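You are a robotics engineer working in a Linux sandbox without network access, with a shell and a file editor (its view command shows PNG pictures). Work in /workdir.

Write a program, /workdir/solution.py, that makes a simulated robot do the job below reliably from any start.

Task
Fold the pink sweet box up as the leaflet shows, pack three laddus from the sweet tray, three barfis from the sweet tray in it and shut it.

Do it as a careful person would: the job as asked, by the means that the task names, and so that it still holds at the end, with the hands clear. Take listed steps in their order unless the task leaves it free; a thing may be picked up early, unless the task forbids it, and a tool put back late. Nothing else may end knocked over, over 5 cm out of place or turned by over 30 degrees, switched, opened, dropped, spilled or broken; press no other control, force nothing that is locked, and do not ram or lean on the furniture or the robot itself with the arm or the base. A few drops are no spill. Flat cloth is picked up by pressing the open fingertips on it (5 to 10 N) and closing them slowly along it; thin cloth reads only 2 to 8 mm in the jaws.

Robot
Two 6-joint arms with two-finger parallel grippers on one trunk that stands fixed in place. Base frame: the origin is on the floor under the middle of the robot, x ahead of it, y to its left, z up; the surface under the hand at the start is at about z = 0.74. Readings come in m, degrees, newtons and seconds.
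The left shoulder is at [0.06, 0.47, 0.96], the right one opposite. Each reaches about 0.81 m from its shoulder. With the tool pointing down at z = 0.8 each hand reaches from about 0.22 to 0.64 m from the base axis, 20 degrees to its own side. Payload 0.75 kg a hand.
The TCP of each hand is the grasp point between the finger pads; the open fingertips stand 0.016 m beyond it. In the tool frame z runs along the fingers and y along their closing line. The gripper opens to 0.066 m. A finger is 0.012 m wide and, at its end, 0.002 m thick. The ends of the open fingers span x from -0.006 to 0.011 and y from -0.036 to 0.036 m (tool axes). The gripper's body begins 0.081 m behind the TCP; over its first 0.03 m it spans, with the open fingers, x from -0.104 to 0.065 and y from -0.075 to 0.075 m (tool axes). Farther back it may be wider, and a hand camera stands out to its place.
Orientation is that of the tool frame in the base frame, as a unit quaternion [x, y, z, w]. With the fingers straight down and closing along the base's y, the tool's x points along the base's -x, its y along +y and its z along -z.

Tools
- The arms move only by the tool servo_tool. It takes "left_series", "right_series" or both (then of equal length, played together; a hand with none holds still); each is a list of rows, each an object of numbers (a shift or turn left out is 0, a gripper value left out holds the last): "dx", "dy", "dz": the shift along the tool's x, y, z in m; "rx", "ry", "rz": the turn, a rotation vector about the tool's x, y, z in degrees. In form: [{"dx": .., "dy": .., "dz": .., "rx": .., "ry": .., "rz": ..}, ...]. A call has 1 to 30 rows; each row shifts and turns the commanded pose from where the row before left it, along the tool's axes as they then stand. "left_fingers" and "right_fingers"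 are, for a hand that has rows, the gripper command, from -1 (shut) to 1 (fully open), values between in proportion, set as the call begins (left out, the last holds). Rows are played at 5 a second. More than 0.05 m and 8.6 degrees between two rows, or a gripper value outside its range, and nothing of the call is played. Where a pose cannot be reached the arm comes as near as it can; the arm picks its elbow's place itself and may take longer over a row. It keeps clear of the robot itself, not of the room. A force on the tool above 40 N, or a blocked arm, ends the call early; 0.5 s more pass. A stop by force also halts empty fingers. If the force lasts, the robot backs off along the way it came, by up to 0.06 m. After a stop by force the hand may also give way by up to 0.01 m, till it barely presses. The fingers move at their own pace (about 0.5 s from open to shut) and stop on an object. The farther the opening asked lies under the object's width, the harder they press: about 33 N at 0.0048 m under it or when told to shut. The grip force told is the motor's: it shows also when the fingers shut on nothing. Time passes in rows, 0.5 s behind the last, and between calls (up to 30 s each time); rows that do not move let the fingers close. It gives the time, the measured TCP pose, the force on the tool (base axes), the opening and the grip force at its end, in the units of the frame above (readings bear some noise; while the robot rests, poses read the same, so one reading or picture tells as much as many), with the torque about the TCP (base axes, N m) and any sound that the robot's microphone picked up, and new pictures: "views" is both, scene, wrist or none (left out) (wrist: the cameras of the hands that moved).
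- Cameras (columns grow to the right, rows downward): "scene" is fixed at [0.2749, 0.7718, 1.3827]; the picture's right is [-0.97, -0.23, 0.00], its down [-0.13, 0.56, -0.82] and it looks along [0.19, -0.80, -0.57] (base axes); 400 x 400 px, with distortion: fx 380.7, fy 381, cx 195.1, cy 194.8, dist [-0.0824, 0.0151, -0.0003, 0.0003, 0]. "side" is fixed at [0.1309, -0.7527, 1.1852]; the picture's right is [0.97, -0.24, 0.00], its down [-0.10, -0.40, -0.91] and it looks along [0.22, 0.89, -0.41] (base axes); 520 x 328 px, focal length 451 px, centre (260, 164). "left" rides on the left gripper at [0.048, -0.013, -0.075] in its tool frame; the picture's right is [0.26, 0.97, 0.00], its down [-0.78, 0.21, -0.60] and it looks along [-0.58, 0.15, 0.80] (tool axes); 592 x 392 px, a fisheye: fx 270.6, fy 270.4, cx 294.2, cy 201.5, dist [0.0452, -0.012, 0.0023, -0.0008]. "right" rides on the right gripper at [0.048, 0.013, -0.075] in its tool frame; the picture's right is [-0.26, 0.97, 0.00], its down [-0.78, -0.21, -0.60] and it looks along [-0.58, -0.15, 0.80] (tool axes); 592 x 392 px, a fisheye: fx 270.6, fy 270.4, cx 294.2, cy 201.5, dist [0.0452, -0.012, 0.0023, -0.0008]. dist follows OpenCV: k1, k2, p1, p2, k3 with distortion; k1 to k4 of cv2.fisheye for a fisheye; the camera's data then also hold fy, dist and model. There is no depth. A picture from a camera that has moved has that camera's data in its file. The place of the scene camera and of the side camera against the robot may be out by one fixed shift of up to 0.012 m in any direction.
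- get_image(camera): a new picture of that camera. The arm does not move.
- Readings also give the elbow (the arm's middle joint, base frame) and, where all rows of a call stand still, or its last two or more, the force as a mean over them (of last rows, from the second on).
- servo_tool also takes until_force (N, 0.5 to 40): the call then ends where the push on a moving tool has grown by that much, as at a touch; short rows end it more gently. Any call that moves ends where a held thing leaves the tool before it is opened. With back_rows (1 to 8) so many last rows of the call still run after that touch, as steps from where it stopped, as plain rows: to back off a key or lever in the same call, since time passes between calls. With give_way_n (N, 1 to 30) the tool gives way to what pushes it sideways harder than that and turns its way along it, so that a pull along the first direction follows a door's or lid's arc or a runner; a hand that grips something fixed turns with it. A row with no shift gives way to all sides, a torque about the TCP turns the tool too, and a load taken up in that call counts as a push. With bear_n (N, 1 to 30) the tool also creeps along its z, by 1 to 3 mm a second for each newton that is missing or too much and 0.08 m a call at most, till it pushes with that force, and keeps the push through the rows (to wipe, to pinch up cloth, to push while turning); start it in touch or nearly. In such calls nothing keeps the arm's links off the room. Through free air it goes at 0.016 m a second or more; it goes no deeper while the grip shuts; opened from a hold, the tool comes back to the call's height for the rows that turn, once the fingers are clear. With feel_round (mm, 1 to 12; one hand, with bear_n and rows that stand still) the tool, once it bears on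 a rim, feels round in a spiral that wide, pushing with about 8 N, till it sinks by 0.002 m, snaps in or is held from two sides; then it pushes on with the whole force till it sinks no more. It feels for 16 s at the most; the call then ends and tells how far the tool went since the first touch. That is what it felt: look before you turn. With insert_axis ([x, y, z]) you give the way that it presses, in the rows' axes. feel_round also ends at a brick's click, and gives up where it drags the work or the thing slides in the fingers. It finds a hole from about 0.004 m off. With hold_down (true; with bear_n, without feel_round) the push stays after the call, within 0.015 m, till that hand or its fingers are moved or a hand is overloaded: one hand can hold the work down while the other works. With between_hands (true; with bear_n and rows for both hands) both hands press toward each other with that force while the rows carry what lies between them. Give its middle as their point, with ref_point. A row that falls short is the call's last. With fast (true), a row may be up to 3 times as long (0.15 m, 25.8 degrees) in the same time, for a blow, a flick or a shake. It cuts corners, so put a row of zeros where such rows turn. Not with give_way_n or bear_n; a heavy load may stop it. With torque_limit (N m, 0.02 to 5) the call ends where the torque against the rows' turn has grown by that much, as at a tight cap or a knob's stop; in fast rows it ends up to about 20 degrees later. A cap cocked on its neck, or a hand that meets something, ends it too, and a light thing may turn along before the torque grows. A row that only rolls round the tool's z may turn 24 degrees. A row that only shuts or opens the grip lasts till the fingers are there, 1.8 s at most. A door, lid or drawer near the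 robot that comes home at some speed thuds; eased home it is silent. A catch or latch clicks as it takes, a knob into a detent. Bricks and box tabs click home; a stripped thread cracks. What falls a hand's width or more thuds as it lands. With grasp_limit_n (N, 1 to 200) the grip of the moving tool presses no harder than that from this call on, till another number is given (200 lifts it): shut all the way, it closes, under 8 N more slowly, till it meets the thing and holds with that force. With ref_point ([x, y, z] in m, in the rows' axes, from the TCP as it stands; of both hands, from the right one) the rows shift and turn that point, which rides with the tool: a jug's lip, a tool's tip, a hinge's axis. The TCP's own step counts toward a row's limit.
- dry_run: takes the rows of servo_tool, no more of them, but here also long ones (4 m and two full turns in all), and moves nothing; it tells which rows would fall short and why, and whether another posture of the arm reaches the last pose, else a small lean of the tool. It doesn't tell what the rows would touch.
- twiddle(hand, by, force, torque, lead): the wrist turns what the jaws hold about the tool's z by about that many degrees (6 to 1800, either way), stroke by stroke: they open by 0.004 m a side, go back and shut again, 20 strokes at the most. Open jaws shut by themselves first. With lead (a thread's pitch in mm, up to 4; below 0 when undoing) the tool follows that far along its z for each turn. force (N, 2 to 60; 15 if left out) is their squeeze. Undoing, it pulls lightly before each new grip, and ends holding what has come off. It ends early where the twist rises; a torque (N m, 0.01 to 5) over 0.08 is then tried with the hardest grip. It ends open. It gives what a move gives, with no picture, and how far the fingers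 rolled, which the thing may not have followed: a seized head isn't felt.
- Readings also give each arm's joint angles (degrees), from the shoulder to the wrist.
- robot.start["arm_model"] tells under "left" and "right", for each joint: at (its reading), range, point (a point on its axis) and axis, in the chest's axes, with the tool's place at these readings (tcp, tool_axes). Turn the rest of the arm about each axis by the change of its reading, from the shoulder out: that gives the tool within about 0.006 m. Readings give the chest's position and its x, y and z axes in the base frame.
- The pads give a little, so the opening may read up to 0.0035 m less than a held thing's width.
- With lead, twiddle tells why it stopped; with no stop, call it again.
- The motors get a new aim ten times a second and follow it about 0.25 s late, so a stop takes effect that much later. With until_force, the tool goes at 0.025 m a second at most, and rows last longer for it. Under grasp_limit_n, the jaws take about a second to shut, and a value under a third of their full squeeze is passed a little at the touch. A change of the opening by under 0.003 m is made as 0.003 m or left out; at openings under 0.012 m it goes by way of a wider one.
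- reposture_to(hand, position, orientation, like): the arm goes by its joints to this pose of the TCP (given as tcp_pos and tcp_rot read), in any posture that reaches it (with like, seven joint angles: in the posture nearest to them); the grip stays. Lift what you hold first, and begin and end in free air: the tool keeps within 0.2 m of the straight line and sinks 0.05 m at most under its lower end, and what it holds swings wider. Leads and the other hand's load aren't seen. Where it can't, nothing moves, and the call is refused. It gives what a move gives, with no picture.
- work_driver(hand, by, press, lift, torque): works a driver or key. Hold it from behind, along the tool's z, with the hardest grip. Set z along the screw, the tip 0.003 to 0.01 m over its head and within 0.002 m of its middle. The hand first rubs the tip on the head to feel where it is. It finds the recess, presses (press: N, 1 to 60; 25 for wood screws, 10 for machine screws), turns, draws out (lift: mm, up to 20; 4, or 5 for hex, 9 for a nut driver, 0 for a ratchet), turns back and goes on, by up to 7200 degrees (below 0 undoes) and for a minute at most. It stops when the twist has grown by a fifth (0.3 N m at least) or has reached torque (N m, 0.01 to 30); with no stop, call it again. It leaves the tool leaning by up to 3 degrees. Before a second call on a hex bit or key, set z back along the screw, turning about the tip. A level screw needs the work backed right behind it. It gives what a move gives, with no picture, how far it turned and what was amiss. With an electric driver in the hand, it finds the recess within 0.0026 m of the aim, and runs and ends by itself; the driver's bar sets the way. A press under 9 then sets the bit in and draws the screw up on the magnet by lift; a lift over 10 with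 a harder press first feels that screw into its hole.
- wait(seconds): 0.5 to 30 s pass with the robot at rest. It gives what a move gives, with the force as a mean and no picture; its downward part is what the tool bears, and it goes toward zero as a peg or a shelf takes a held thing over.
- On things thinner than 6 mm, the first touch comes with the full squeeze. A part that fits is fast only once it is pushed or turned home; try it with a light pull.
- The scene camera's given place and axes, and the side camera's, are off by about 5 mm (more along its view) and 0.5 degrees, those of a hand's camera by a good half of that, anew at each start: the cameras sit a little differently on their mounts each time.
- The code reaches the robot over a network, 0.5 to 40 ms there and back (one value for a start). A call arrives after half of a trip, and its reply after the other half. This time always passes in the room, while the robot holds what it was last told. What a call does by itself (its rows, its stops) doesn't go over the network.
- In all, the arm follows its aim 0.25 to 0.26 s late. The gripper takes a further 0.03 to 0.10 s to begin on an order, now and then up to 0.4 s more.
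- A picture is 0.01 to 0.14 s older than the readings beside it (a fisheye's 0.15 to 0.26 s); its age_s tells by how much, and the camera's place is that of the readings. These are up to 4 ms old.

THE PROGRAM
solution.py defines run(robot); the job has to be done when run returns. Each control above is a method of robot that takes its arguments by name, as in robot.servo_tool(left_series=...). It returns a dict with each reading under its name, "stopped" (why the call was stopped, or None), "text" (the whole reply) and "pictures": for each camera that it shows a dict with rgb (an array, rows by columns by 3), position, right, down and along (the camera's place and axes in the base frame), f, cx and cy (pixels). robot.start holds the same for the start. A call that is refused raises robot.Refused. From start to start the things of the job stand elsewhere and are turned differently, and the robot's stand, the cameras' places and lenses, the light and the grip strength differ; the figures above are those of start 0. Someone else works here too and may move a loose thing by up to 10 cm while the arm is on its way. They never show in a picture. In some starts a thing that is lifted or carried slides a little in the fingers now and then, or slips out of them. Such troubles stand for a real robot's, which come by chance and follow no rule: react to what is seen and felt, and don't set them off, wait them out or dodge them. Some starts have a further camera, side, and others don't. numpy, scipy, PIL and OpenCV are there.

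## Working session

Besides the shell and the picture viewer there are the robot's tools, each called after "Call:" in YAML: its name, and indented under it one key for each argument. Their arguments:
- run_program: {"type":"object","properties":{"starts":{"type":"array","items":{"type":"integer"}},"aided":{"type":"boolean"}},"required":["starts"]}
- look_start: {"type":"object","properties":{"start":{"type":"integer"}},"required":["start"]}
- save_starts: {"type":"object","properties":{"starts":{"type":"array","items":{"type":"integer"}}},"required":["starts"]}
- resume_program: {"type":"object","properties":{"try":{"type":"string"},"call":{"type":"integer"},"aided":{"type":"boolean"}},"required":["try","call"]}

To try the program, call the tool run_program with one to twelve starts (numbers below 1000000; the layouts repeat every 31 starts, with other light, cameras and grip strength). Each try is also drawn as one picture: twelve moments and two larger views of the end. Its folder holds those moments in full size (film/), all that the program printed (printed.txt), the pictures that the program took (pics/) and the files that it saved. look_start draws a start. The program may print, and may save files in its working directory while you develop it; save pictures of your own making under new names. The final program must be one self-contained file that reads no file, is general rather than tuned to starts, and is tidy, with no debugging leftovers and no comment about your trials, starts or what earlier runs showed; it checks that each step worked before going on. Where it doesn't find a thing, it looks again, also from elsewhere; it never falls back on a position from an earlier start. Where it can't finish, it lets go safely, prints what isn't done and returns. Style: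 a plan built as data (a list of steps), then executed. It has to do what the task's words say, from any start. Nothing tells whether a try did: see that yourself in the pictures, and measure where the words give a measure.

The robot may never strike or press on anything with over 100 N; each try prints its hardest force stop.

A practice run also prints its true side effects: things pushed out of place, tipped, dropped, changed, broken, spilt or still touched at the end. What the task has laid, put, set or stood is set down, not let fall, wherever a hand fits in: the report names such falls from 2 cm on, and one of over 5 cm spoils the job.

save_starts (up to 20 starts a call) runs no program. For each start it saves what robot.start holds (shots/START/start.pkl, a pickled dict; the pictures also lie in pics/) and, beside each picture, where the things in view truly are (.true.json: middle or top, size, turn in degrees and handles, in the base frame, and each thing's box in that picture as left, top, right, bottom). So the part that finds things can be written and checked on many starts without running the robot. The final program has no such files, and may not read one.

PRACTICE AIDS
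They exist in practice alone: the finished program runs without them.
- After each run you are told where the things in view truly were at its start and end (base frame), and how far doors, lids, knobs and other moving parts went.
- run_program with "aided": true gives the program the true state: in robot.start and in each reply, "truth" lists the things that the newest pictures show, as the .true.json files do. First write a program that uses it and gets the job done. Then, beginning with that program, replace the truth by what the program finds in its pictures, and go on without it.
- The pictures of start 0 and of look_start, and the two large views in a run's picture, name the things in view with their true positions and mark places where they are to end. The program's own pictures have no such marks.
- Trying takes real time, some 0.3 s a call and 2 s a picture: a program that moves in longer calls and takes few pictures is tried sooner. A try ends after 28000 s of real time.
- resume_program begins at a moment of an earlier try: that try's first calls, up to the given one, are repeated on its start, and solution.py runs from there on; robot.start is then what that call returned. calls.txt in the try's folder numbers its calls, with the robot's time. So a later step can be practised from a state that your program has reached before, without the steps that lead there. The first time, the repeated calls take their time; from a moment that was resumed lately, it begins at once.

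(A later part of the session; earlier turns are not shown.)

```bash
cd /workdir && cp -r src exp/src_083 && ./tb 083 200; grep -n "^def shut_lid" -B22 -A62 src/h_folding.py
```

```text
## 083_start31 END 407 991s cpu 44 {'
## 083_start33 END 471 1109s cpu 51 {
12: !! TROUBLE the right hand does not hold what it should fold_front>roll_front>check_hold
12: !! TROUBLE it does not look right afterwards 
12: !! TROUBLE the right hand does not hold what it should fold_front>roll_front>check_hold
12: !! TROUBLE it does not look right afterwards 
## 083_start34 END 404 1002s cpu 46 {
## 083_start35 END 427 1047s cpu 46 {
## 083_start36 END 401 986s cpu 44 {'
16:       TEXT clock: 813.4 right joints allow a turn about the tool's z of: [70.0, -270.0] stopped in row 13 (right hand): the held thing left the tool; the commanded pose is now the measured one 
16: !! TROUBLE stopped in row 13 (right hand): the held thing left the tool; the commanded pose is now the measured one pack>harmless_stop
16: !! TROUBLE it does not look right afterwards 
## 083_start37 END 408 998s cpu 45 {'
## 083_start38 END 401 984s cpu 44 {'
## 083_start40 END 477 1106s cpu 52 {
12: !! TROUBLE the right hand does not hold what it should fold_front>roll_front>check_hold
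12: !! TROUBLE it does not look right afterwards 
12: !! TROUBLE stopped in row 2 (left hand): the force on the tool passed its limit at 40 N (the readings are from after the stop); the commanded pose is now the measured one fold_front>roll_front>let
12: !! TROUBLE it does not look right afterwards 
16:       TEXT clock: 904.0 right joints allow a turn about the tool's z of: [60.0, -280.0] stops so far: 1, the hardest at 40 N stopped in row 7 (right hand): the held thing left the tool; the comman
16: !! TROUBLE stopped in row 7 (right hand): the held thing left the tool; the commanded pose is now the measured one pack>harmless_stop
16: !! TROUBLE it does not look right afterwards 
## 083_start42 END 452 1091s cpu 50 {
## 083_start43 END 439 1079s cpu 47 {
## 083_start44 END 423 1038s cpu 49 {
## 083_start45 END 410 1006s cpu 45 {
431-    follow_lid(job, left, hold)
432-    hold = lid_hold(job, right)
433-    left.let_go(0.04, 0.06)
434-    follow_lid(job, right, hold)
435-    if job.angles['left wing'] < 35:
436-        bend_flap(job, left, 'left wing', (-104, 192), -60, -1)
437-        follow_lid(job, right, hold)
438-    flatten_wing(job, left)
439-    right.let_go(0.06, 0.07)
440-    job.wait(4)
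441-    left.let_go(0.06, 0.07)
442-    job.angles.update({'left wing': 100, 'right wing': 100})
443-
444-
445-def stop_front(job, hand):
446-    """Sets both fingertips against the front wall."""
447-    axes = leaning(90, 0, -30)
448-    hand.point = tip() + X * 0.005
449-    hover(job, hand, hand.at(axes, mm(0, -90, 70)), 0.06)
450-    hand.through([hand.at(axes, mm(0, -80, 22)), hand.at(axes, mm(0, -71, 22))], free=True)
451-
452-
453:def shut_lid(job):
454-    """The left hand lays the lid down, a finger behind the back wall; the right guides the tuck."""
455-    left, right, opening = job.left, job.right, 0.064
456-    finger = -np.sign(leaning(180)[1, 1])
457-
458-    def on_lid(back, lid, off=0.0):
459-        place = on_blank(job.panel('lid', back=back, lid=lid), 0, 169, -2.4 - off)
460-        lean = np.degrees(np.arccos(np.clip((0.0704 - place[1]) / opening, -1, 1)))
461-        return left.at(leaning(180, 0, min(lean, 50)), place)
462-
463-    def on_tuck(lid, tuck, off=0.0):
464-        flap = job.panel('tuck', back=88, lid=lid, tuck=tuck)
465-        return right.at(leaning(90, 0, -33), on_blank(flap, 0, 264, -1.4 - off))
466-
467-    stop_front(job, right)
468-    left.point = tip(finger, opening)
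469-    start, tuck, tucked = (job.angles['back'], job.angles['lid']), job.angles['tuck'], 110
470-    hover(job, left, shifted(on_lid(*start, 30), UP * 0.04), opening)
471-    left.through([on_lid(*start, 8)], free=True)
472-    for states in (np.linspace(start, (70, 46), 5), np.linspace((75, 46), (88, 62), 6)):
473-        inward = job.panel('lid', back=states[-1][0], lid=states[-1][1])[:3, 2]
474-        left.through([on_lid(*state) for state in states], push=inward * 4)
475-    job.angles.update(back=88, lid=62)
476-    right.through([shifted(right.goal(), -Y * 0.03), shifted(on_tuck(62, tuck - 10, 10), -Y * 0.03),
477-                   on_tuck(62, tuck - 10, 6)], 0.012, opening=0.05, free=True)
478-    bending = right.straight([on_tuck(62, angle) for angle in np.linspace(tuck, tucked, 7)])
479-    job.play({right: Move(bending, None, Y * 4),
480-              left: Move([left.goal()] * 6, None, -Y * 4 - UP)})
481-    for angles in ((66, 70, 74), (77.5, 81)):
482-        job.play({right: Move([on_tuck(angle, tucked) for angle in angles]),
483-                  left: Move([on_lid(88, angle) for angle in angles], None, -Y * 4 - UP * 3)})
484-    job.play({right: Move(right.straight([shifted(right.goal(), mm(0, -25, 10))]), None, NO_PUSH),
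485-              left: Move([left.goal()] * 3, None, -UP * 5)})
486-    left.move([on_lid(90, angle) for angle in (83, 86, 88, 90, 90)], push=-UP * 14)
487-    job.wait(5)
488-    job.angles.update(SHUT_LID)
489-    left.rise(0.06)
490-    right.rise(0.04)
```

View /workdir/runs/083_start37/film.png

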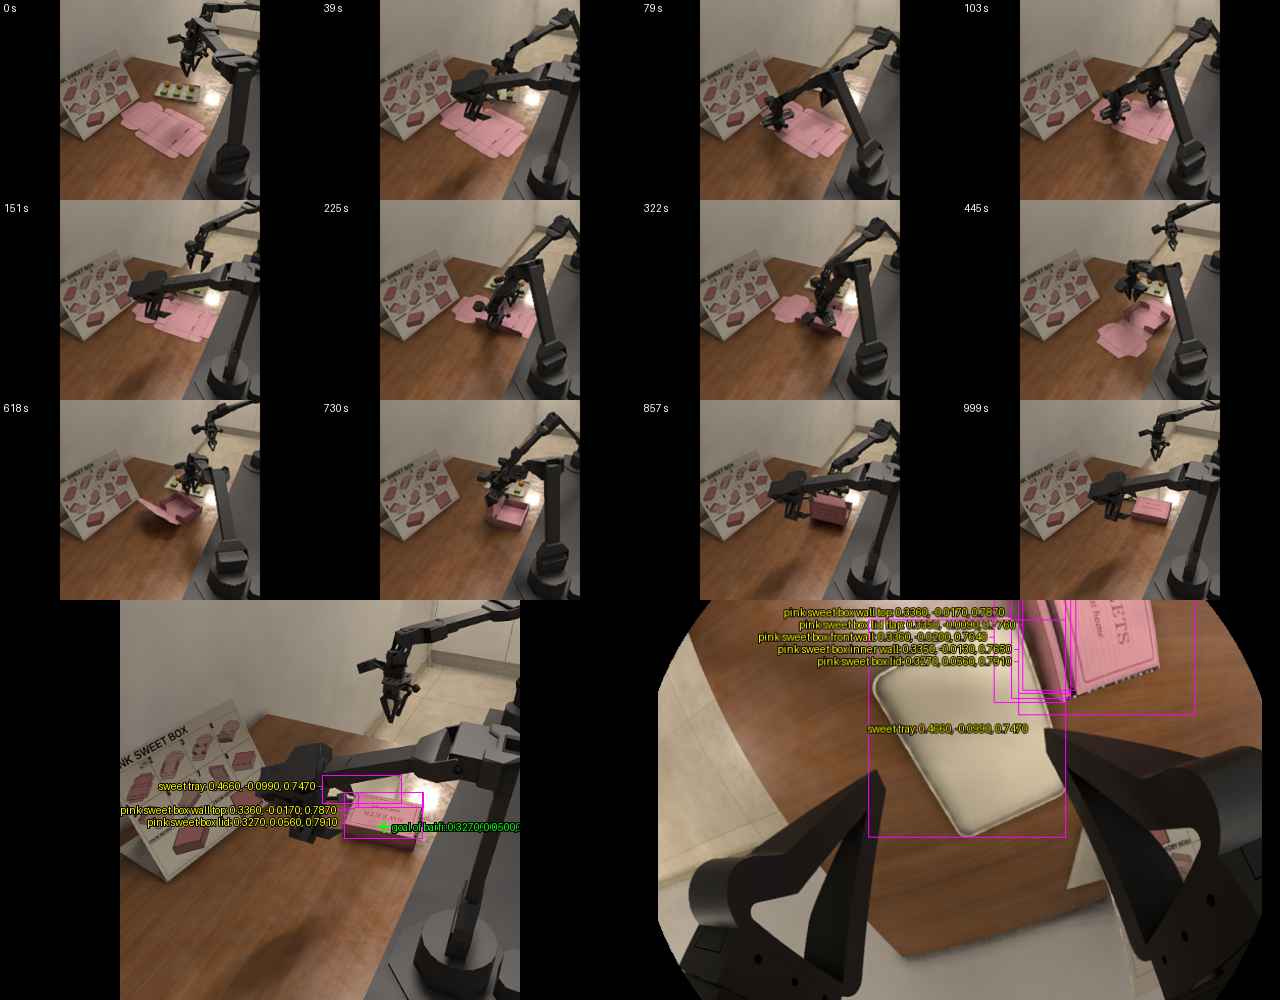

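```bash
cd /workdir && for s in 37 38 45 42 31; do echo "## $s"; awk '/^=== 21/{p=1} /^=== 22/{p=0} p' runs/083_start$s/log.txt | grep -av "sight_box\|JOINTS\|TEXT" | tail -9 | cut -c1-150; done
```

```text
## 37
386 949s shut_lid L2 e1.7,-2.0,3.2 F-1,6,6 o66.0/0 R2 e-2.0,1.7,-2.0 F-0,-4,0 o50.2/0  tk127 bk86 lid81 
387 950s shut_lid L3 e-2.5,-2.4,0.0 F-0,-2,3 o66.0/0 R3 e-0.9,1.6,-1.5 F3,2,-2 o50.2/0 [329,34,741,7] tk92 lid84 
388 952s shut_lid L5 e-2.0,-0.3,-1.2 F-3,4,17 o66.0/0 [329,36,741,7] bk91 tk88 lid92 beR93 
389 957s shut_lid>wait  
390 958s shut_lid>rise L2 e-1.1,-1.5,0.7 F1,1,-1 o66.0/0  
391 959s shut_lid>rise L3 e0.6,-1.1,0.7 F0,0,-2 o66.0/0  lid89 bk87 
392 960s shut_lid>rise R3 e-0.9,1.5,-1.6 F-0,1,-2 o50.2/0  beR89 
393 964s inspect>watch L15 e-2.1,-1.4,1.8 F2,-2,-1 o66.0/0 R15 e-0.3,0.8,0.7 F2,2,0 o66.0/0  
   fit_box (327,39,6.6) err -2.1,3.1,-0.4 m437 s0.89 bk 86/? lid 89/89.4 tk 86/89.3 bk 86/? lid 89/89.4 tk 86/89.3 2.1s
## 38
384 945s shut_lid L2 e0.9,-0.9,1.9 F-0,4,6 o66.1/0 R2 e-3.7,3.1,0.2 F1,-3,0 o50.9/0  lid81 
385 946s shut_lid L3 e-2.5,-0.3,-1.8 F1,-2,4 o66.1/0 R3 e-2.6,1.5,-1.4 F2,2,-2 o50.9/0 [322,33,741,5] tk92 lid84 
386 948s shut_lid L5 e-1.9,1.7,-2.8 F-2,3,14 o66.1/0  bk91 tk89 lid92 beR93 
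387 953s shut_lid>wait [322,33,741,4] 
388 954s shut_lid>rise L2 e-0.7,-0.6,-0.3 F-1,0,-2 o66.1/0  bk89 
389 955s shut_lid>rise L3 e-2.0,-0.3,-1.1 F0,0,-2 o66.1/0  bk87 
390 956s shut_lid>rise R3 e-1.0,0.8,-1.1 F-0,1,-2 o50.9/0  beR89 
391 960s inspect>watch L15 e-3.0,-0.4,-0.5 F2,-0,-1 o66.1/0 R15 e-1.5,1.7,-1.0 F2,2,0 o66.1/0  
   fit_box (323,35,4.9) err 0.7,2.1,0.9 m407 s0.92 bk 86/? lid 89/90.6 tk 86/88.5 bk 86/? lid 89/90.6 tk 86/88.5 2.2s
## 45
387 950s shut_lid L2 e1.7,-3.0,3.9 F-3,7,8 o66.0/0 R2 e-3.4,3.1,-0.9 F0,-2,1 o50.0/0  lid75 
388 952s shut_lid L3 e-0.3,-1.5,0.2 F-0,-2,4 o66.0/0 R3 e-0.7,1.7,-1.3 F3,2,-2 o50.0/0 [324,38,741,7] tk92 bk86 lid82 
389 953s shut_lid L5 e0.1,1.0,-2.1 F-1,4,12 o66.0/0 [324,41,741,7] bk91 tk88 lid92 beR93 
390 959s shut_lid>wait [324,40,741,7] 
391 960s shut_lid>rise L2 e1.4,-2.5,1.8 F1,0,-1 o66.0/0  bk87 beR89 
392 961s shut_lid>rise L3 e0.6,-1.8,2.2 F-0,-0,-2 o66.0/0  
393 962s shut_lid>rise R2 e-1.3,1.5,-2.4 F1,1,-2 o50.0/0  
394 965s inspect>watch L15 e0.4,-1.4,1.0 F2,-1,0 o66.0/0 R15 e-0.5,2.2,0.8 F1,2,-0 o66.0/0  wL102 
   fit_box (330,38,6.1) err 5.5,-2.0,-0.9 m436 s0.89 bk 86/? lid 89/91.6 tk 63/87.7 bk 86/? lid 89/91.6 tk 63/87.7 2.0s
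## 42
430 1041s shut_lid L2 e-0.1,-4.2,4.3 F-3,6,8 o65.9/0 R2 e-3.9,3.1,0.2 F2,-1,-1 o50.0/0 [323,40,741,3] lid73 
431 1042s shut_lid L3 e-2.0,-3.8,1.5 F1,-2,5 o65.9/0 R3 e-1.4,1.7,-1.1 F1,3,-2 o50.0/0 [321,35,741,1] tk92 bk86 lid80 
432 1044s shut_lid L5 e-2.1,-0.4,-3.9 F-1,-1,8 o65.9/0 [321,38,741,2] bk88 lid95 tk84 
433 1050s shut_lid>wait  
434 1050s shut_lid>rise L2 e1.3,-3.4,3.5 F1,-1,-2 o65.9/0  
435 1052s shut_lid>rise L3 e-0.8,-2.0,1.8 F-0,0,-2 o65.9/0  
436 1053s shut_lid>rise R3 e-0.7,1.7,-1.0 F0,-0,-2 o50.0/0  
437 1056s inspect>watch L15 e-0.1,-3.3,5.3 F2,-1,-1 o65.9/0 R15 e-1.3,2.3,1.1 F3,3,-1 o65.9/0  
   fit_box (325,43,1.1) err 4.5,4.8,-0.9 m403 s0.86 bk 87/87.4 lid 88/95.1 tk 81/84.5 bk 87/87.4 lid 88/95.1 tk 81/84.5 2.1s
## 31
390 954s shut_lid L2 e2.1,-1.0,3.6 F-2,6,6 o66.0/0 R2 e-2.9,1.8,1.9 F1,-4,0 o50.2/0  lid80 
391 955s shut_lid L3 e1.3,-0.2,0.5 F1,-2,5 o66.0/0 R3 e-1.0,1.1,0.6 F2,3,-1 o50.2/0 [338,41,741,7] tk92 lid83 
392 956s shut_lid L5 e0.8,2.0,-1.9 F-1,4,11 o66.0/0 [337,42,741,7] bk91 lid92 tk88 beR93 
393 962s shut_lid>wait  
394 963s shut_lid>rise L2 e2.4,0.5,0.4 F0,0,-2 o66.0/0  bk87 tk86 beR89 
395 964s shut_lid>rise L3 e1.9,0.2,1.6 F0,0,-2 o66.0/0  
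396 965s shut_lid>rise R3 e-0.3,0.6,0.5 F-0,1,-2 o50.2/0  
397 969s inspect>watch L15 e0.9,1.5,1.9 F2,-2,-1 o66.0/0 R15 e-2.9,0.6,1.7 F3,1,-0 o66.0/0  
   fit_box (337,44,7.0) err -0.0,2.1,-0.0 m411 s0.89 bk 87/? lid 94/93.2 tk 66/86.3 bk 87/? lid 94/93.2 tk 66/86.3 2.1s
```

```bash
cd /workdir && for s in 36 40; do echo "## $s"; awk '/^=== 16/{p=1} /^=== 17/{p=0} p' runs/083_start$s/log.txt | grep -av "fit_tray\|JOINTS\|TEXT" | cut -c1-190; done
```

```text
## 36
=== 16 pack laddu number 2 @315
316 802s pack>take_sweet>tray_views R16 e1.0,3.1,0.1 F2,1,-1 o66.0/0  
    find laddu (435,-330,0.0)10.4,6.4 (418,-256,0.0)8.9,6.9
    find barfi (492,-239,14.0)9.1,7.7,0 (509,-315,19.0)10.2,5.3,10 (476,-167,18.0)9.0,6.6,-1
    grasp laddu [-37. -74.] (105, 0.0095, 0.056) 0.2s
317 806s pack>take_sweet>swing R15 e-1.1,-0.8,1.5 F2,-0,-1 o56.1/0  
    fit laddu (436,-333,0.0) 11.2,3.4 0.83
318 807s pack>take_sweet R2 e-1.0,0.0,0.6 F1,-0,1 o56.1/0  
319 808s pack>take_sweet R4 e-0.6,-0.6,-1.2 F1,0,1 o56.1/0  
320 810s pack>take_sweet>grip_gently R6 e-0.9,-0.0,-1.6 F0,-0,1 o34.8/2  
321 813s pack R29 e20.1,-244.7,0.2 F-1,-1,1 o18.0/0 
       {'stopped': 'stopped in row 13 (right hand): the held thing left the tool; the commanded pose is now the measured one'}
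!! TROUBLE stopped in row 13 (right hand): the held thing left the tool; the commanded pose is now the measured one pack>harmless_stop
322 814s stand_back>start_afresh>renew  
323 815s stand_back>start_afresh>renew  
324 816s stand_back L2 e-0.3,-0.4,-0.0 F2,-1,-1 o66.0/0  
325 817s stand_back R2 e0.1,-0.0,0.0 F-0,-0,-0 o0.0/0  
326 818s stand_back>let_go R2 e0.2,-0.0,0.1 F-0,1,-1 o0.0/0  
327 819s stand_back>let_go R3 e0.2,1.7,-1.8 F1,-0,-2 o0.0/0  
328 822s inspect>watch L14 e-0.2,-2.7,2.2 F2,-0,-0 o66.0/0 R14 e0.3,1.5,-1.9 F2,2,-1 o65.4/0  
   fit_box (324,47,4.6) err 6.0,3.5,0.6 m507 s0.87 0.1s
329 826s count_packed>hover L16 e-0.8,0.7,0.1 F-2,-1,-1 o66.0/0 R16 e0.2,0.1,0.6 F-2,-3,-0 o65.4/0  
    sight_box (325,48,4.5) moved 0.7,1.1,-0.1 err 6.7,4.6,0.5 m128 s0.96
    find laddu (419,-249,0.0)9.6,15.7 (274,73,0.0)6.1,5.0
    find barfi
!! TROUBLE it does not look right afterwards 
330 827s stand_back L2 e0.1,0.1,0.1 F-0,-1,0 o66.0/0  
331 828s stand_back R2 e-0.2,0.1,-0.0 F1,1,-0 o65.4/0  
332 829s stand_back>let_go R2 e-0.1,0.2,0.0 F0,0,0 o65.4/0  
333 830s stand_back>let_go R3 e0.4,1.8,-1.9 F-0,1,-2 o65.4/0  
334 834s pack>take_sweet>tray_views R16 e-0.1,0.3,-0.1 F2,1,-1 o65.4/0  
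    find laddu (417,-258,0.0)8.1,7.4 (430,-224,0.0)6.7,5.1
    find barfi (491,-240,22.0)8.3,7.3,8 (511,-315,14.0)11.7,5.3,5 (476,-166,16.0)9.0,8.1,-3
    grasp laddu [-38.   0.] (75, 0.0095, 0.056) 0.3s
335 839s pack>take_sweet>swing R19 e-0.5,-0.8,-0.8 F2,0,-2 o55.5/0  
    fit laddu (420,-261,0.0) 11.1,4.4 0.84
336 840s pack>take_sweet R2 e-1.4,-0.7,-0.9 F0,1,1 o55.5/0  
337 841s pack>take_sweet R4 e-0.3,-1.6,-0.9 F-1,0,1 o55.5/0  
338 843s pack>take_sweet>grip_gently R6 e-0.8,0.4,-1.6 F-1,-0,1 o34.5/2  
339 848s pack R25 e0.3,0.9,4.7 F-3,-4,1 o34.2/2  
    sight_box (324,45,3.8) moved -0.8,-2.3,-0.8 err 5.9,2.3,-0.2 m82 s0.77
340 850s pack>set_down R7 e0.3,0.7,2.4 F0,0,1 o34.2/2  
341 852s pack>set_down R3 e-0.9,1.1,0.2 F1,1,1 o43.2/0  
342 853s pack>set_down>rise R4 e-0.1,1.8,-3.0 F0,-0,-1 o43.2/0  
343 855s count_packed>hover R5 e-2.0,1.5,-2.5 F3,4,-1 o66.0/0  
    sight_box (325,47,4.6) moved 1.2,2.1,0.8 err 7.2,4.4,0.6 m124 s0.98
    find laddu (371,79,0.0)6.1,4.8 (274,72,0.0)6.1,4.3 (432,-215,0.0)9.3,13.5
    find barfi
## 40
=== 16 pack laddu number 2 @377
378 894s pack>take_sweet>tray_views R15 e0.2,-0.5,-0.0 F3,3,0 o65.7/0  
    find laddu (513,-237,0.0)0.1,2.7 (365,-236,0.0)1.6,4.9
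    find barfi (365,-161,4.0)2.9,3.8,-2 (440,-161,-2.0)2.9,4.1,-3 (516,-162,-7.0)3.6,3.0,-3
    grasp laddu [38. 74.] (90, 0.0095, 0.056) 0.2s
379 898s pack>take_sweet>swing R16 e-1.5,-0.1,0.9 F1,0,2 o55.6/0  
    fit laddu (517,-238,0.0) 4.2,1.6 0.91
380 899s pack>take_sweet R2 e-0.6,0.8,0.3 F-3,-0,1 o55.6/0  
381 900s pack>take_sweet R4 e1.0,0.4,-0.5 F0,1,1 o55.6/0  
382 902s pack>take_sweet>grip_gently R6 e0.8,0.1,-1.3 F0,0,2 o34.7/3  
383 904s pack R25 e96.7,-270.7,0.4 F-2,-1,-1 o20.0/0 
       {'stopped': 'stopped in row 7 (right hand): the held thing left the tool; the commanded pose is now the measured one'}
!! TROUBLE stopped in row 7 (right hand): the held thing left the tool; the commanded pose is now the measured one pack>harmless_stop
384 905s stand_back>start_afresh>renew  
385 906s stand_back>start_afresh>renew  
386 906s stand_back L2 e-0.4,0.5,-0.1 F2,1,-1 o65.5/0  
387 907s stand_back R2 e0.2,-0.0,0.5 F-1,-0,0 o0.0/5  
388 908s stand_back>let_go R2 e0.4,0.1,0.6 F-3,-1,0 o0.0/6  
389 909s stand_back>let_go R3 e-1.1,0.8,-0.7 F0,1,-2 o0.0/5  
390 913s inspect>watch L16 e-0.4,3.0,1.8 F2,-0,-0 o65.5/0 R16 e0.8,0.8,0.5 F2,2,-0 o66.1/0  
   fit_box (328,49,4.2) err 3.1,1.3,0.2 m425 s0.90 0.1s
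391 917s count_packed>hover L15 e-2.2,0.5,-0.8 F-1,-1,-0 o65.5/0 R15 e0.2,-0.3,0.6 F-1,-3,-1 o66.1/0  
    sight_box (329,50,4.0) moved 1.2,0.6,-0.2 err 4.3,1.9,0.0 m132 s0.92
    find laddu (280,75,0.0)5.1,3.0 (365,-233,0.0)2.3,8.1
    find barfi (366,-160,8.0)4.1,4.5,2
!! TROUBLE it does not look right afterwards 
392 918s stand_back L2 e-2.0,0.4,0.9 F2,1,0 o65.5/0  
393 919s stand_back R2 e0.1,0.1,0.3 F-2,-4,-0 o66.1/0  
394 920s stand_back>let_go R2 e0.2,0.2,0.3 F-2,-3,-0 o66.1/0  
395 921s stand_back>let_go R3 e0.2,1.0,-2.9 F0,-0,-2 o66.1/0  
396 924s pack>take_sweet>tray_views R15 e-0.8,-0.2,-0.7 F2,3,1 o66.1/0  
    find laddu (509,-222,0.0)1.3,3.6 (366,-238,0.0)2.7,2.9
    find barfi (365,-162,6.0)2.9,2.6,0 (440,-161,0.0)2.9,3.8,-1 (517,-162,-4.0)5.1,3.0,0
    grasp laddu [23. 71.] (90, 0.0095, 0.056) 0.2s
397 928s pack>take_sweet>swing R16 e0.6,-0.7,1.0 F-0,-0,1 o57.1/0  
    fit laddu (512,-225,0.0) 4.3,0.6 0.90
398 929s pack>take_sweet R2 e-2.6,0.3,-1.5 F-1,-1,2 o57.1/0  
399 931s pack>take_sweet R4 e2.8,0.4,0.6 F0,2,2 o57.1/0  
400 932s pack>take_sweet>grip_gently R6 e0.3,-0.2,-1.4 F-0,-1,1 o35.3/6  
401 938s pack R24 e-1.5,0.2,1.8 F-3,-5,0 o34.4/3  
    sight_box (329,49,3.7) moved -0.6,-0.6,-0.3 err 3.7,1.3,-0.3 m74 s0.82
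402 940s pack>set_down R7 e-0.8,0.0,2.1 F-2,-3,3 o34.4/4  
403 941s pack>set_down R3 e-0.7,-0.2,0.9 F-1,-2,2 o44.3/0  
404 942s pack>set_down>rise R4 e-0.6,0.3,-3.4 F1,1,-1 o44.3/0  
405 944s count_packed>hover R5 e0.6,-0.1,-3.0 F2,4,-1 o66.1/0  
    sight_box (329,50,4.0) moved 0.6,0.5,0.3 err 4.3,1.9,-0.0 m127 s0.87
    find laddu (365,-232,0.0)2.3,8.5 (376,83,0.0)4.4,3.0 (279,74,0.0)3.6,2.3
    find barfi (366,-163,0.0)3.7,2.3,-6
```

```bash
cd /workdir && for s in 33 40; do echo "## $s"; awk '/^=== 12/{p=1} /^=== 13/{p=0} p' runs/083_start$s/log.txt | grep -av "JOINTS\|TEXT\|stand_back\|^ *$" | awk '/roll_front/{p=1} p' | cut -c1-170 | sed 's/fold_front>//' | head -90; done
```

```text
## 33
189 492s roll_front>take_wall>hover L13 e-1.9,2.1,-0.2 F1,0,0 o37.8/0 R13 e-2.8,1.4,0.6 F2,1,-1 o65.6/0  
    sight_box (348,117,-25.3) moved -0.7,-0.8,0.0 err 6.0,-2.5,-1.3 m58 s0.90
190 494s roll_front>take_wall L8 e-0.4,-2.0,0.7 F-2,0,0 o37.8/0  
191 495s roll_front>take_wall>grip L4 e0.5,-2.6,0.4 F-2,-0,2 o2.0/32  sL92 
192 496s roll_front L3 e0.9,-1.9,0.1 F1,-0,20 o1.9/32 [343,120,741,-24] 
193 500s roll_front>raise_flat_front>hover R15 e1.0,0.1,2.4 F1,-1,1 o65.6/0  
    sight_box (353,115,-25.0) moved 5.1,-2.2,0.3 err 10.1,-4.7,-1.0 m22 s0.67
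194 501s roll_front>raise_flat_front>hover R3 e0.0,-1.6,0.8 F-0,-3,-1 o65.6/0  
195 503s roll_front>raise_flat_front R4 e-0.4,-1.2,0.8 F1,1,2 o65.6/0  
196 504s roll_front>raise_flat_front R4 e0.0,-1.8,-2.2 F0,-2,1 o65.6/0  
197 505s roll_front>raise_flat_front R4 e3.5,-2.0,-1.3 F0,-10,2 o64.5/0 [344,121,741,-24] fr12 
198 511s roll_front>raise_flat_front R25 e1.2,1.9,3.8 F0,-0,-0 o65.6/0  fr14 feL88 
199 512s roll_front>raise_flat_front R2 e-0.6,0.7,1.0 F-1,2,-1 o65.6/0  
    follow_box err 9.1,-5.7,-1.0 -> err 10.0,-4.2,-0.5
200 513s roll_front R2 e-1.4,2.0,2.6 F-0,-3,-0 o52.6/0  
201 514s roll_front R1 e-0.3,2.4,2.2 F-0,-3,1 o42.6/0  
202 515s roll_front R3 e-0.1,-2.0,-6.0 F0,-4,0 o42.6/0  
203 516s roll_front R2 e0.4,-1.9,-7.1 F-0,-5,0 o38.6/0  
204 517s roll_front R2 e0.0,-4.5,-9.2 F0,-4,0 o34.6/0  
205 518s roll_front R2 e0.0,-6.0,-10.7 F-0,-5,1 o28.5/0  
206 519s roll_front R1 e1.1,-4.1,-9.3 F-1,-4,1 o22.4/0  
207 520s roll_front R5 e0.8,-4.9,-11.5 F-1,-6,1 o0.0/22  
!! TROUBLE the right hand does not hold what it should roll_front>check_hold
214 530s inspect>watch L12 e-0.7,-0.9,1.8 F-0,-0,-2 o65.8/0 R12 e-0.8,1.4,-1.2 F1,3,-1 o65.9/0  
   fit_box (350,119,-24.6) err 5.9,-1.8,-0.6 m477 s0.90 fr 19/? top -9/1.0 in -3/1.2 fr 19/? top -9/1.0 in -3/1.2 beL 80/80.7 beR 79/? 2.7s
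!! TROUBLE it does not look right afterwards 
217 538s bring>shift_box>take_wall>hover L15 e0.1,-0.3,2.8 F-4,1,-1 o37.8/0  
    sight_box (351,120,-24.3) moved 1.3,0.8,0.2 err 7.2,-1.0,-0.3 m131 s0.92
218 540s bring>shift_box>take_wall L8 e-0.2,2.2,-2.8 F5,-1,-1 o37.8/0  
219 542s bring>shift_box>take_wall>grip L4 e-0.7,1.8,-2.7 F4,-2,1 o1.9/32 [343,120,742,-23] sR89 fr11 
220 543s bring>shift_box L2 e0.3,2.1,-2.4 F5,-2,1 o1.9/32 [332,116,742,-21] 
221 544s bring>shift_box>let_go L2 e-0.3,1.5,-2.1 F2,-1,-1 o29.9/0  sR79 
222 545s bring>shift_box>let_go L3 e0.1,0.7,-2.7 F1,-0,-1 o29.9/0  
223 548s bring>inspect>watch L15 e0.3,0.9,2.3 F2,-0,-0 o65.9/0 R15 e-1.8,-1.3,-1.1 F2,2,0 o65.9/0  
   fit_box (337,114,-21.5) err 5.3,-1.7,-0.5 m470 s0.87 0.1s
224 552s roll_front>take_wall>hover L14 e0.8,-1.6,-1.9 F1,-0,1 o37.9/0 R14 e0.8,-1.3,-3.4 F2,1,0 o65.9/0  
    sight_box (335,114,-22.2) moved -2.6,-0.6,-0.7 err 2.7,-2.3,-1.2 m58 s0.90 m51 s0.81
225 554s roll_front>take_wall L8 e-0.5,-1.4,-0.9 F-2,-0,1 o37.9/0  beL78 
226 556s roll_front>take_wall>grip L4 e-0.0,-1.0,-1.0 F-2,0,1 o2.0/32 [329,116,742,-21] sL92 beL76 
227 557s roll_front L3 e0.8,-0.8,-1.4 F1,-0,22 o1.9/32 [329,116,741,-21] 
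228 560s roll_front>raise_flat_front>hover R15 e0.9,1.8,1.4 F1,-2,1 o65.9/0  
    sight_box (339,111,-23.6) moved 4.7,-3.0,-1.3 err 10.5,-5.3,-2.6 m23 s0.60 m26 s0.79
229 562s roll_front>raise_flat_front R4 e-0.0,0.5,1.5 F-0,0,1 o65.9/0  
230 563s roll_front>raise_flat_front R4 e0.1,1.0,1.8 F1,-1,2 o65.9/0  
231 565s roll_front>raise_flat_front R4 e1.0,2.4,3.6 F1,-6,1 o65.4/0  
232 570s roll_front>raise_flat_front R25 e-0.1,1.6,5.7 F0,-0,2 o65.9/0  
233 571s roll_front>raise_flat_front R2 e-1.2,-0.1,2.2 F0,-1,2 o65.9/0  
    follow_box err 10.5,-5.3,-2.6 -> err 10.6,-4.8,-2.4
234 572s roll_front R2 e-0.7,2.1,3.2 F-2,-4,1 o51.9/0  
235 573s roll_front R1 e-0.1,2.2,3.5 F-0,-3,1 o41.9/0  
236 574s roll_front R3 e0.2,-0.4,-2.3 F1,-3,1 o41.9/0  
237 575s roll_front R2 e1.6,-1.1,-3.9 F-0,-3,0 o38.9/0  
238 576s roll_front R2 e2.0,-3.6,-5.1 F-1,-4,0 o34.9/0  
239 577s roll_front R2 e2.1,-5.0,-8.4 F-0,-4,1 o28.9/0  
240 577s roll_front R1 e2.3,-4.9,-7.8 F0,-4,0 o22.9/0  
241 579s roll_front R5 e2.3,-4.5,-8.4 F0,0,-0 o0.0/25  
!! TROUBLE the right hand does not hold what it should roll_front>check_hold
248 588s inspect>watch L12 e-1.9,-1.0,-1.6 F-1,-0,-2 o65.8/0 R12 e1.1,-1.0,-0.3 F1,4,-1 o65.7/0  
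   fit_box (335,113,-22.3) err 5.7,-1.8,-1.3 m463 s0.86 fr 15/? top -6/0.3 in -3/0.5 fr 15/? top -6/0.3 in -3/0.5 beL 74/75.5 beR 77/? 2.7s
!! TROUBLE it does not look right afterwards 
251 596s roll_front>take_wall>hover L13 e0.4,0.1,-2.4 F0,0,1 o37.8/0  
    sight_box (332,112,-23.0) moved -2.8,-1.2,-0.8 err 2.9,-3.0,-2.0 m54 s0.86
252 598s roll_front>take_wall L8 e0.1,-0.7,1.2 F-2,2,1 o37.8/0  
253 600s roll_front>take_wall>grip L4 e1.1,-0.6,1.2 F-1,0,1 o1.9/32 [327,114,742,-22] sL92 
254 601s roll_front L3 e1.3,-0.3,1.1 F-0,1,25 o1.9/32 [327,114,741,-22] 
255 604s roll_front>raise_flat_front>hover R11 e-1.6,1.8,0.6 F0,-2,-0 o65.7/0  
    sight_box (332,112,-23.0) moved 0.0,0.0,0.0 err 4.9,-2.0,-1.0 m17 s0.67 m19 s0.69
256 605s roll_front>raise_flat_front R4 e-0.9,-2.8,-0.8 F-1,1,1 o65.7/0  
257 606s roll_front>raise_flat_front R4 e0.5,-0.0,1.0 F1,-3,1 o65.7/0  
258 608s roll_front>raise_flat_front R4 e0.7,1.7,2.9 F1,-7,2 o65.0/0  
259 614s roll_front>raise_flat_front R25 e1.9,1.5,4.5 F-0,-4,2 o65.1/0 [328,116,741,-21] top38 in12 fr91 feR100 feL90 
260 614s roll_front>raise_flat_front R2 e2.0,2.8,4.8 F-0,-3,4 o65.6/0  top57 feR105 
    follow_box err 3.9,-4.0,-2.0 -> err 5.1,-2.9,-1.4
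261 615s roll_front R2 e1.5,3.4,5.3 F-0,-6,3 o52.4/0  top61 in11 feR103 sR82 
262 616s roll_front R1 e2.0,0.8,3.0 F-0,-10,5 o43.4/3 [329,117,741,-21] feL98 
263 617s roll_front R3 e2.0,1.5,5.6 F-1,-11,10 o43.2/2  top64 in24 sR85 
264 618s roll_front R2 e2.4,1.6,3.9 F-0,-10,9 o39.8/2  in46 feR96 sR86 
265 619s roll_front R2 e2.6,1.0,2.5 F0,-7,8 o34.4/3  in65 feR94 feL92 
266 621s roll_front R2 e2.9,1.5,2.7 F-1,-2,1 o29.0/1 [330,118,742,-20] in78 top67 feR92 feL90 {'stopped': 'stopped in row 2 (right hand): the held thing left t
267 622s roll_front>renew [330,118,741,-20] fr89 
268 623s roll_front>renew  in83 top71 feR89 
269 624s roll_front R1 e2.7,-0.6,-3.8 F-1,-3,4 o22.8/1 [330,118,741,-21] in91 
270 626s roll_front R5 e-2.2,-1.5,-9.1 F-1,1,-0 o8.3/32 [326,115,742,-23] in110 sR88 
271 626s roll_front>let_go L2 e1.5,-1.6,1.9 F0,0,-2 o24.9/0 [326,114,742,-22] beL70 
272 628s roll_front>let_go L3 e0.6,-2.2,2.5 F-0,-1,-1 o24.9/0 [326,114,742,-22,t1] 
273 630s fold_front R11 e8.6,-1.1,-0.2 F-3,-4,5 o8.2/32 [392,50,742,-25] 
274 631s fold_front R1 e8.6,-0.8,-0.3 F0,-4,6 o8.2/32  
    follow_box err -2.0,0.0,-1.0 -> err 5.8,-4.1,-1.0
275 634s lock_front>hover L12 e-1.8,-2.4,3.2 F-0,-0,1 o0.0/25  
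    sight_box (396,47,-25.7) moved -1.7,0.8,0.3 err 4.0,-3.3,-0.7 m128 s0.63
## 40
178 469s roll_front>take_wall>hover L13 e0.3,-0.3,0.1 F0,-0,0 o38.0/0 R13 e-0.5,0.2,2.3 F2,2,-1 o66.1/0  
    sight_box (338,112,-21.9) moved -1.3,-2.2,-0.2 err 2.6,1.0,0.1 m61 s0.90
179 471s roll_front>take_wall L8 e-1.7,-0.1,-0.3 F-1,1,0 o38.0/0  beL78 
180 473s roll_front>take_wall>grip L4 e-0.7,-0.2,-0.0 F-2,1,1 o2.2/26 [333,111,742,-22] sL91 
181 474s roll_front L3 e-0.6,0.4,-0.6 F3,-3,20 o2.0/25 [333,111,741,-22] 
182 478s roll_front>raise_flat_front>hover R15 e-1.9,0.2,-1.5 F-1,-3,0 o66.1/0  
    sight_box (338,112,-21.9) moved 0.0,0.0,0.0 err 4.6,1.0,0.1 m9 s0.73 m14 s0.73
183 479s roll_front>raise_flat_front R4 e0.1,0.3,-0.6 F-0,1,1 o66.1/0  
184 480s roll_front>raise_flat_front R4 e0.6,0.0,1.0 F-0,-1,2 o66.1/0  
185 482s roll_front>raise_flat_front R4 e-0.1,2.3,2.3 F-1,-5,1 o65.7/0  
186 487s roll_front>raise_flat_front R25 e-1.8,0.8,4.5 F-1,1,1 o66.1/0  
187 488s roll_front>raise_flat_front R2 e-2.5,-0.6,2.6 F0,1,1 o66.1/0  
    follow_box err 4.6,1.0,0.1 -> err 4.3,1.2,0.0
188 489s roll_front R2 e-1.7,0.3,2.7 F-1,-3,1 o52.0/0  
189 490s roll_front R1 e-1.2,0.6,2.7 F-0,-4,0 o41.9/0  
190 491s roll_front R3 e-2.1,-2.6,-4.8 F-0,-4,0 o41.9/0  
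191 492s roll_front R2 e-2.1,-2.4,-6.6 F-1,-3,0 o39.1/0  
192 493s roll_front R2 e-0.8,-4.4,-9.0 F-0,-3,1 o34.9/0  
193 494s roll_front R2 e-0.5,-6.8,-10.5 F-1,-5,1 o28.1/0  
194 494s roll_front R1 e-0.4,-6.2,-9.9 F-1,-5,1 o23.0/0  
195 496s roll_front R5 e0.2,-6.8,-11.1 F-0,-5,1 o0.0/20  
!! TROUBLE the right hand does not hold what it should roll_front>check_hold
202 505s inspect>watch L13 e-1.0,0.6,1.5 F1,0,-2 o66.1/0 R13 e0.9,-2.2,0.2 F0,4,-1 o65.7/0  
   fit_box (337,115,-22.6) err 3.8,3.1,-0.6 m472 s0.86 fr 15/? top -9/0.8 in -2/0.9 fr 15/? top -9/0.8 in -2/0.9 beL 76/76.9 beR 76/? 2.8s
!! TROUBLE it does not look right afterwards 
205 513s roll_front>take_wall>hover L14 e-1.2,0.7,-1.5 F-0,0,0 o38.0/0  
    sight_box (333,113,-23.5) moved -3.4,-1.8,-0.9 err 0.4,1.3,-1.5 m57 s0.88 m50 s0.80
206 516s roll_front>take_wall L8 e-0.6,0.2,0.1 F-2,0,2 o38.0/0  
207 517s roll_front>take_wall>grip L4 e0.6,-0.3,-0.6 F-1,-1,1 o2.0/25 [330,111,742,-23] sL91 
208 518s roll_front L3 e0.6,-0.2,-0.8 F2,-2,22 o2.0/25 [330,111,741,-23] 
209 521s roll_front>raise_flat_front>hover R11 e0.3,-0.6,-1.9 F-0,-2,0 o65.7/0  
    sight_box (333,113,-23.5) moved 0.0,0.0,0.0 err 3.4,2.3,-0.5 m10 s0.75 m14 s0.75
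210 522s roll_front>raise_flat_front R4 e0.8,-0.4,0.0 F1,0,1 o65.7/0  
211 524s roll_front>raise_flat_front R4 e-0.6,-1.7,-0.5 F-1,-1,1 o65.7/0  
212 525s roll_front>raise_flat_front R4 e-0.9,2.0,2.3 F0,-4,2 o65.3/0  
213 531s roll_front>raise_flat_front R25 e1.1,4.0,6.6 F-1,-0,4 o65.7/0 [334,116,741,-21] in10 top57 fr77 feR87 feL89 
214 532s roll_front>raise_flat_front R2 e1.3,3.7,6.2 F1,1,4 o66.1/1  top72 fr76 feR92 
    follow_box err -0.6,-2.7,-2.5 -> err 1.5,0.3,-1.7
215 533s roll_front R3 e-0.4,2.9,3.5 F1,-4,3 o51.8/0  in8 fr82 feR100 
216 533s roll_front R1 e-0.9,0.9,0.5 F1,-9,3 o42.8/2  top68 fr90 feR106 
217 534s roll_front R3 e-0.9,0.8,4.2 F0,-8,9 o42.3/2  top70 in21 sR86 
218 536s roll_front R2 e-0.7,1.5,2.8 F-0,-8,8 o39.8/2  top72 in40 feR94 
219 538s roll_front R2 e-0.8,0.0,0.6 F-0,-1,2 o34.0/2  in60 feR92 sR87 {'stopped': 'stopped in row 2 (right hand): the held thing left the tool; the commanded 
220 538s roll_front>renew  
221 539s roll_front>renew  top73 
222 541s roll_front R2 e-2.2,-0.4,-4.9 F-0,1,2 o30.1/1 [333,115,742,-22] in74 fr88 top75 feR89 {'stopped': 'stopped in row 2 (right hand): the held thing left 
223 542s roll_front>renew [335,117,741,-21] in79 
224 543s roll_front>renew  
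225 543s roll_front R1 e-0.8,-0.6,-3.4 F1,-3,4 o23.0/2 [335,116,741,-21] in85 top77 
226 545s roll_front R5 e-5.2,-1.6,-7.9 F-0,1,1 o8.5/25 [331,113,742,-24] in110 fr90 top70 
227 546s roll_front>let_go L2 e-3.8,3.8,-7.5 F1,-0,-2 o23.9/2 [331,112,742,-23] beL52 {'stopped': 'stopped in row 2 (left hand): the force on the tool passed i
!! TROUBLE stopped in row 2 (left hand): the force on the tool passed its limit at 40 N (the readings are from after the stop); the commanded pose is now the measured one
236 556s inspect>watch L12 e0.4,1.0,-0.4 F1,0,-0 o66.1/0 R12 e-4.2,0.2,0.7 F3,3,-0 o65.5/0  
   fit_box (333,115,-23.2) err 5.5,3.8,-0.2 m597 s0.89 fr 91/89.8 top 90/70.0 in 99/? fr 91/89.8 top 90/70.0 in 99/? beL 61/64.6 beR 76/? 2.7s
!! TROUBLE it does not look right afterwards 
239 564s roll_front>take_wall>hover L14 e-1.1,-0.1,-2.3 F0,1,1 o38.0/0  
    sight_box (331,114,-23.7) moved -2.2,-1.1,-0.5 err 3.3,2.7,-0.7 m52 s0.83
240 566s roll_front>take_wall L8 e0.5,0.8,0.0 F-2,1,1 o38.0/0  
241 568s roll_front>take_wall>grip L4 e1.3,-0.2,0.2 F-2,0,2 o2.0/26 [329,111,742,-23] 
242 569s roll_front L3 e1.3,-0.0,-0.1 F2,-2,20 o2.0/25 [329,111,741,-23] 
243 571s roll_front>raise_curled_front>hover R8 e-0.4,1.0,-2.0 F1,-0,0 o65.5/0  
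    sight_box (334,113,-23.2) moved 2.9,-1.1,0.5 err 5.2,1.6,-0.2 m185 s0.83
244 573s roll_front>raise_curled_front R7 e-1.2,0.0,0.9 F0,-2,1 o65.5/0  
245 575s roll_front>raise_curled_front R5 e-0.9,-0.6,0.9 F0,-1,-2 o66.1/1 [329,112,741,-23] 
246 576s roll_front>raise_curled_front R1 e1.5,-0.5,0.9 F1,-1,-1 o52.4/1 [333,115,742,-21] 
    follow_box err 1.2,-2.4,-2.2 -> err 3.2,-0.1,-1.5
247 577s roll_front R4 e0.2,3.5,3.1 F-1,-3,0 o52.0/0 [333,115,741,-21] 
248 578s roll_front R1 e0.1,0.4,0.5 F1,-8,3 o42.8/2  
249 579s roll_front R3 e2.3,-0.4,-3.7 F1,-4,-0 o41.9/0  
250 580s roll_front R2 e1.9,0.2,-5.1 F-1,-4,1 o39.1/0  
251 581s roll_front R2 e2.8,-2.1,-7.1 F-0,-5,1 o34.9/0 [333,116,741,-21] 
252 582s roll_front R2 e3.2,-4.6,-10.0 F-2,-4,1 o28.1/0  
253 583s roll_front R1 e3.7,-4.2,-9.3 F-0,-5,1 o23.0/0  
254 585s roll_front R5 e-1.6,-2.1,-11.2 F-1,6,0 o8.5/25 [329,112,743,-23,t1] 
255 586s roll_front>let_go L2 e0.8,-1.0,1.9 F0,-0,-2 o25.0/0 [330,111,743,-23,t1] 
256 587s roll_front>let_go L3 e0.2,-1.1,0.2 F0,-0,-2 o25.0/0  
257 589s fold_front R11 e10.6,-1.8,-0.8 F-3,-4,4 o8.3/26 [393,44,742,-26] 
258 590s fold_front R1 e10.3,-1.3,-1.0 F-1,-6,6 o8.3/25 [393,44,741,-26] 
    follow_box err -3.0,6.0,0.0 -> err 6.6,0.6,-0.3
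259 593s lock_front>hover L12 e1.2,-0.7,3.0 F0,1,2 o0.0/19  
    sight_box (396,46,-26.0) moved -3.3,1.1,0.3 err 3.3,1.7,-0.0 m117 s0.73
260 594s lock_front L4 e0.8,-0.1,1.3 F1,1,1 o0.0/19  
261 596s lock_front R3 e10.2,-0.2,-1.1 F1,0,9 o8.6/11  
262 598s lock_front L8 e0.5,-0.1,5.7 F1,1,26 o0.0/19 [393,44,742,-26] in101 top79 
263 599s lock_front R3 e10.2,-0.5,-2.0 F1,2,2 o9.0/6  in99 top82 sR89 {'heard': 'click, click'}
264 600s lock_front R3 e9.0,-0.9,-2.1 F1,-3,5 o49.3/0 [393,48,741,-24] in89 top90 
265 601s lock_front>let_go R2 e3.7,0.9,-0.3 F-1,-0,-2 o49.7/0 [393,48,742,-24] in88 top91 
266 603s lock_front>let_go R4 e4.1,-0.3,-4.8 F-0,0,-2 o49.7/0  top93 in86 
267 606s lock_front>wait  
268 607s lock_front>rise L2 e3.2,-1.5,6.1 F-1,0,1 o0.0/19 [393,47,742,-24] 
```

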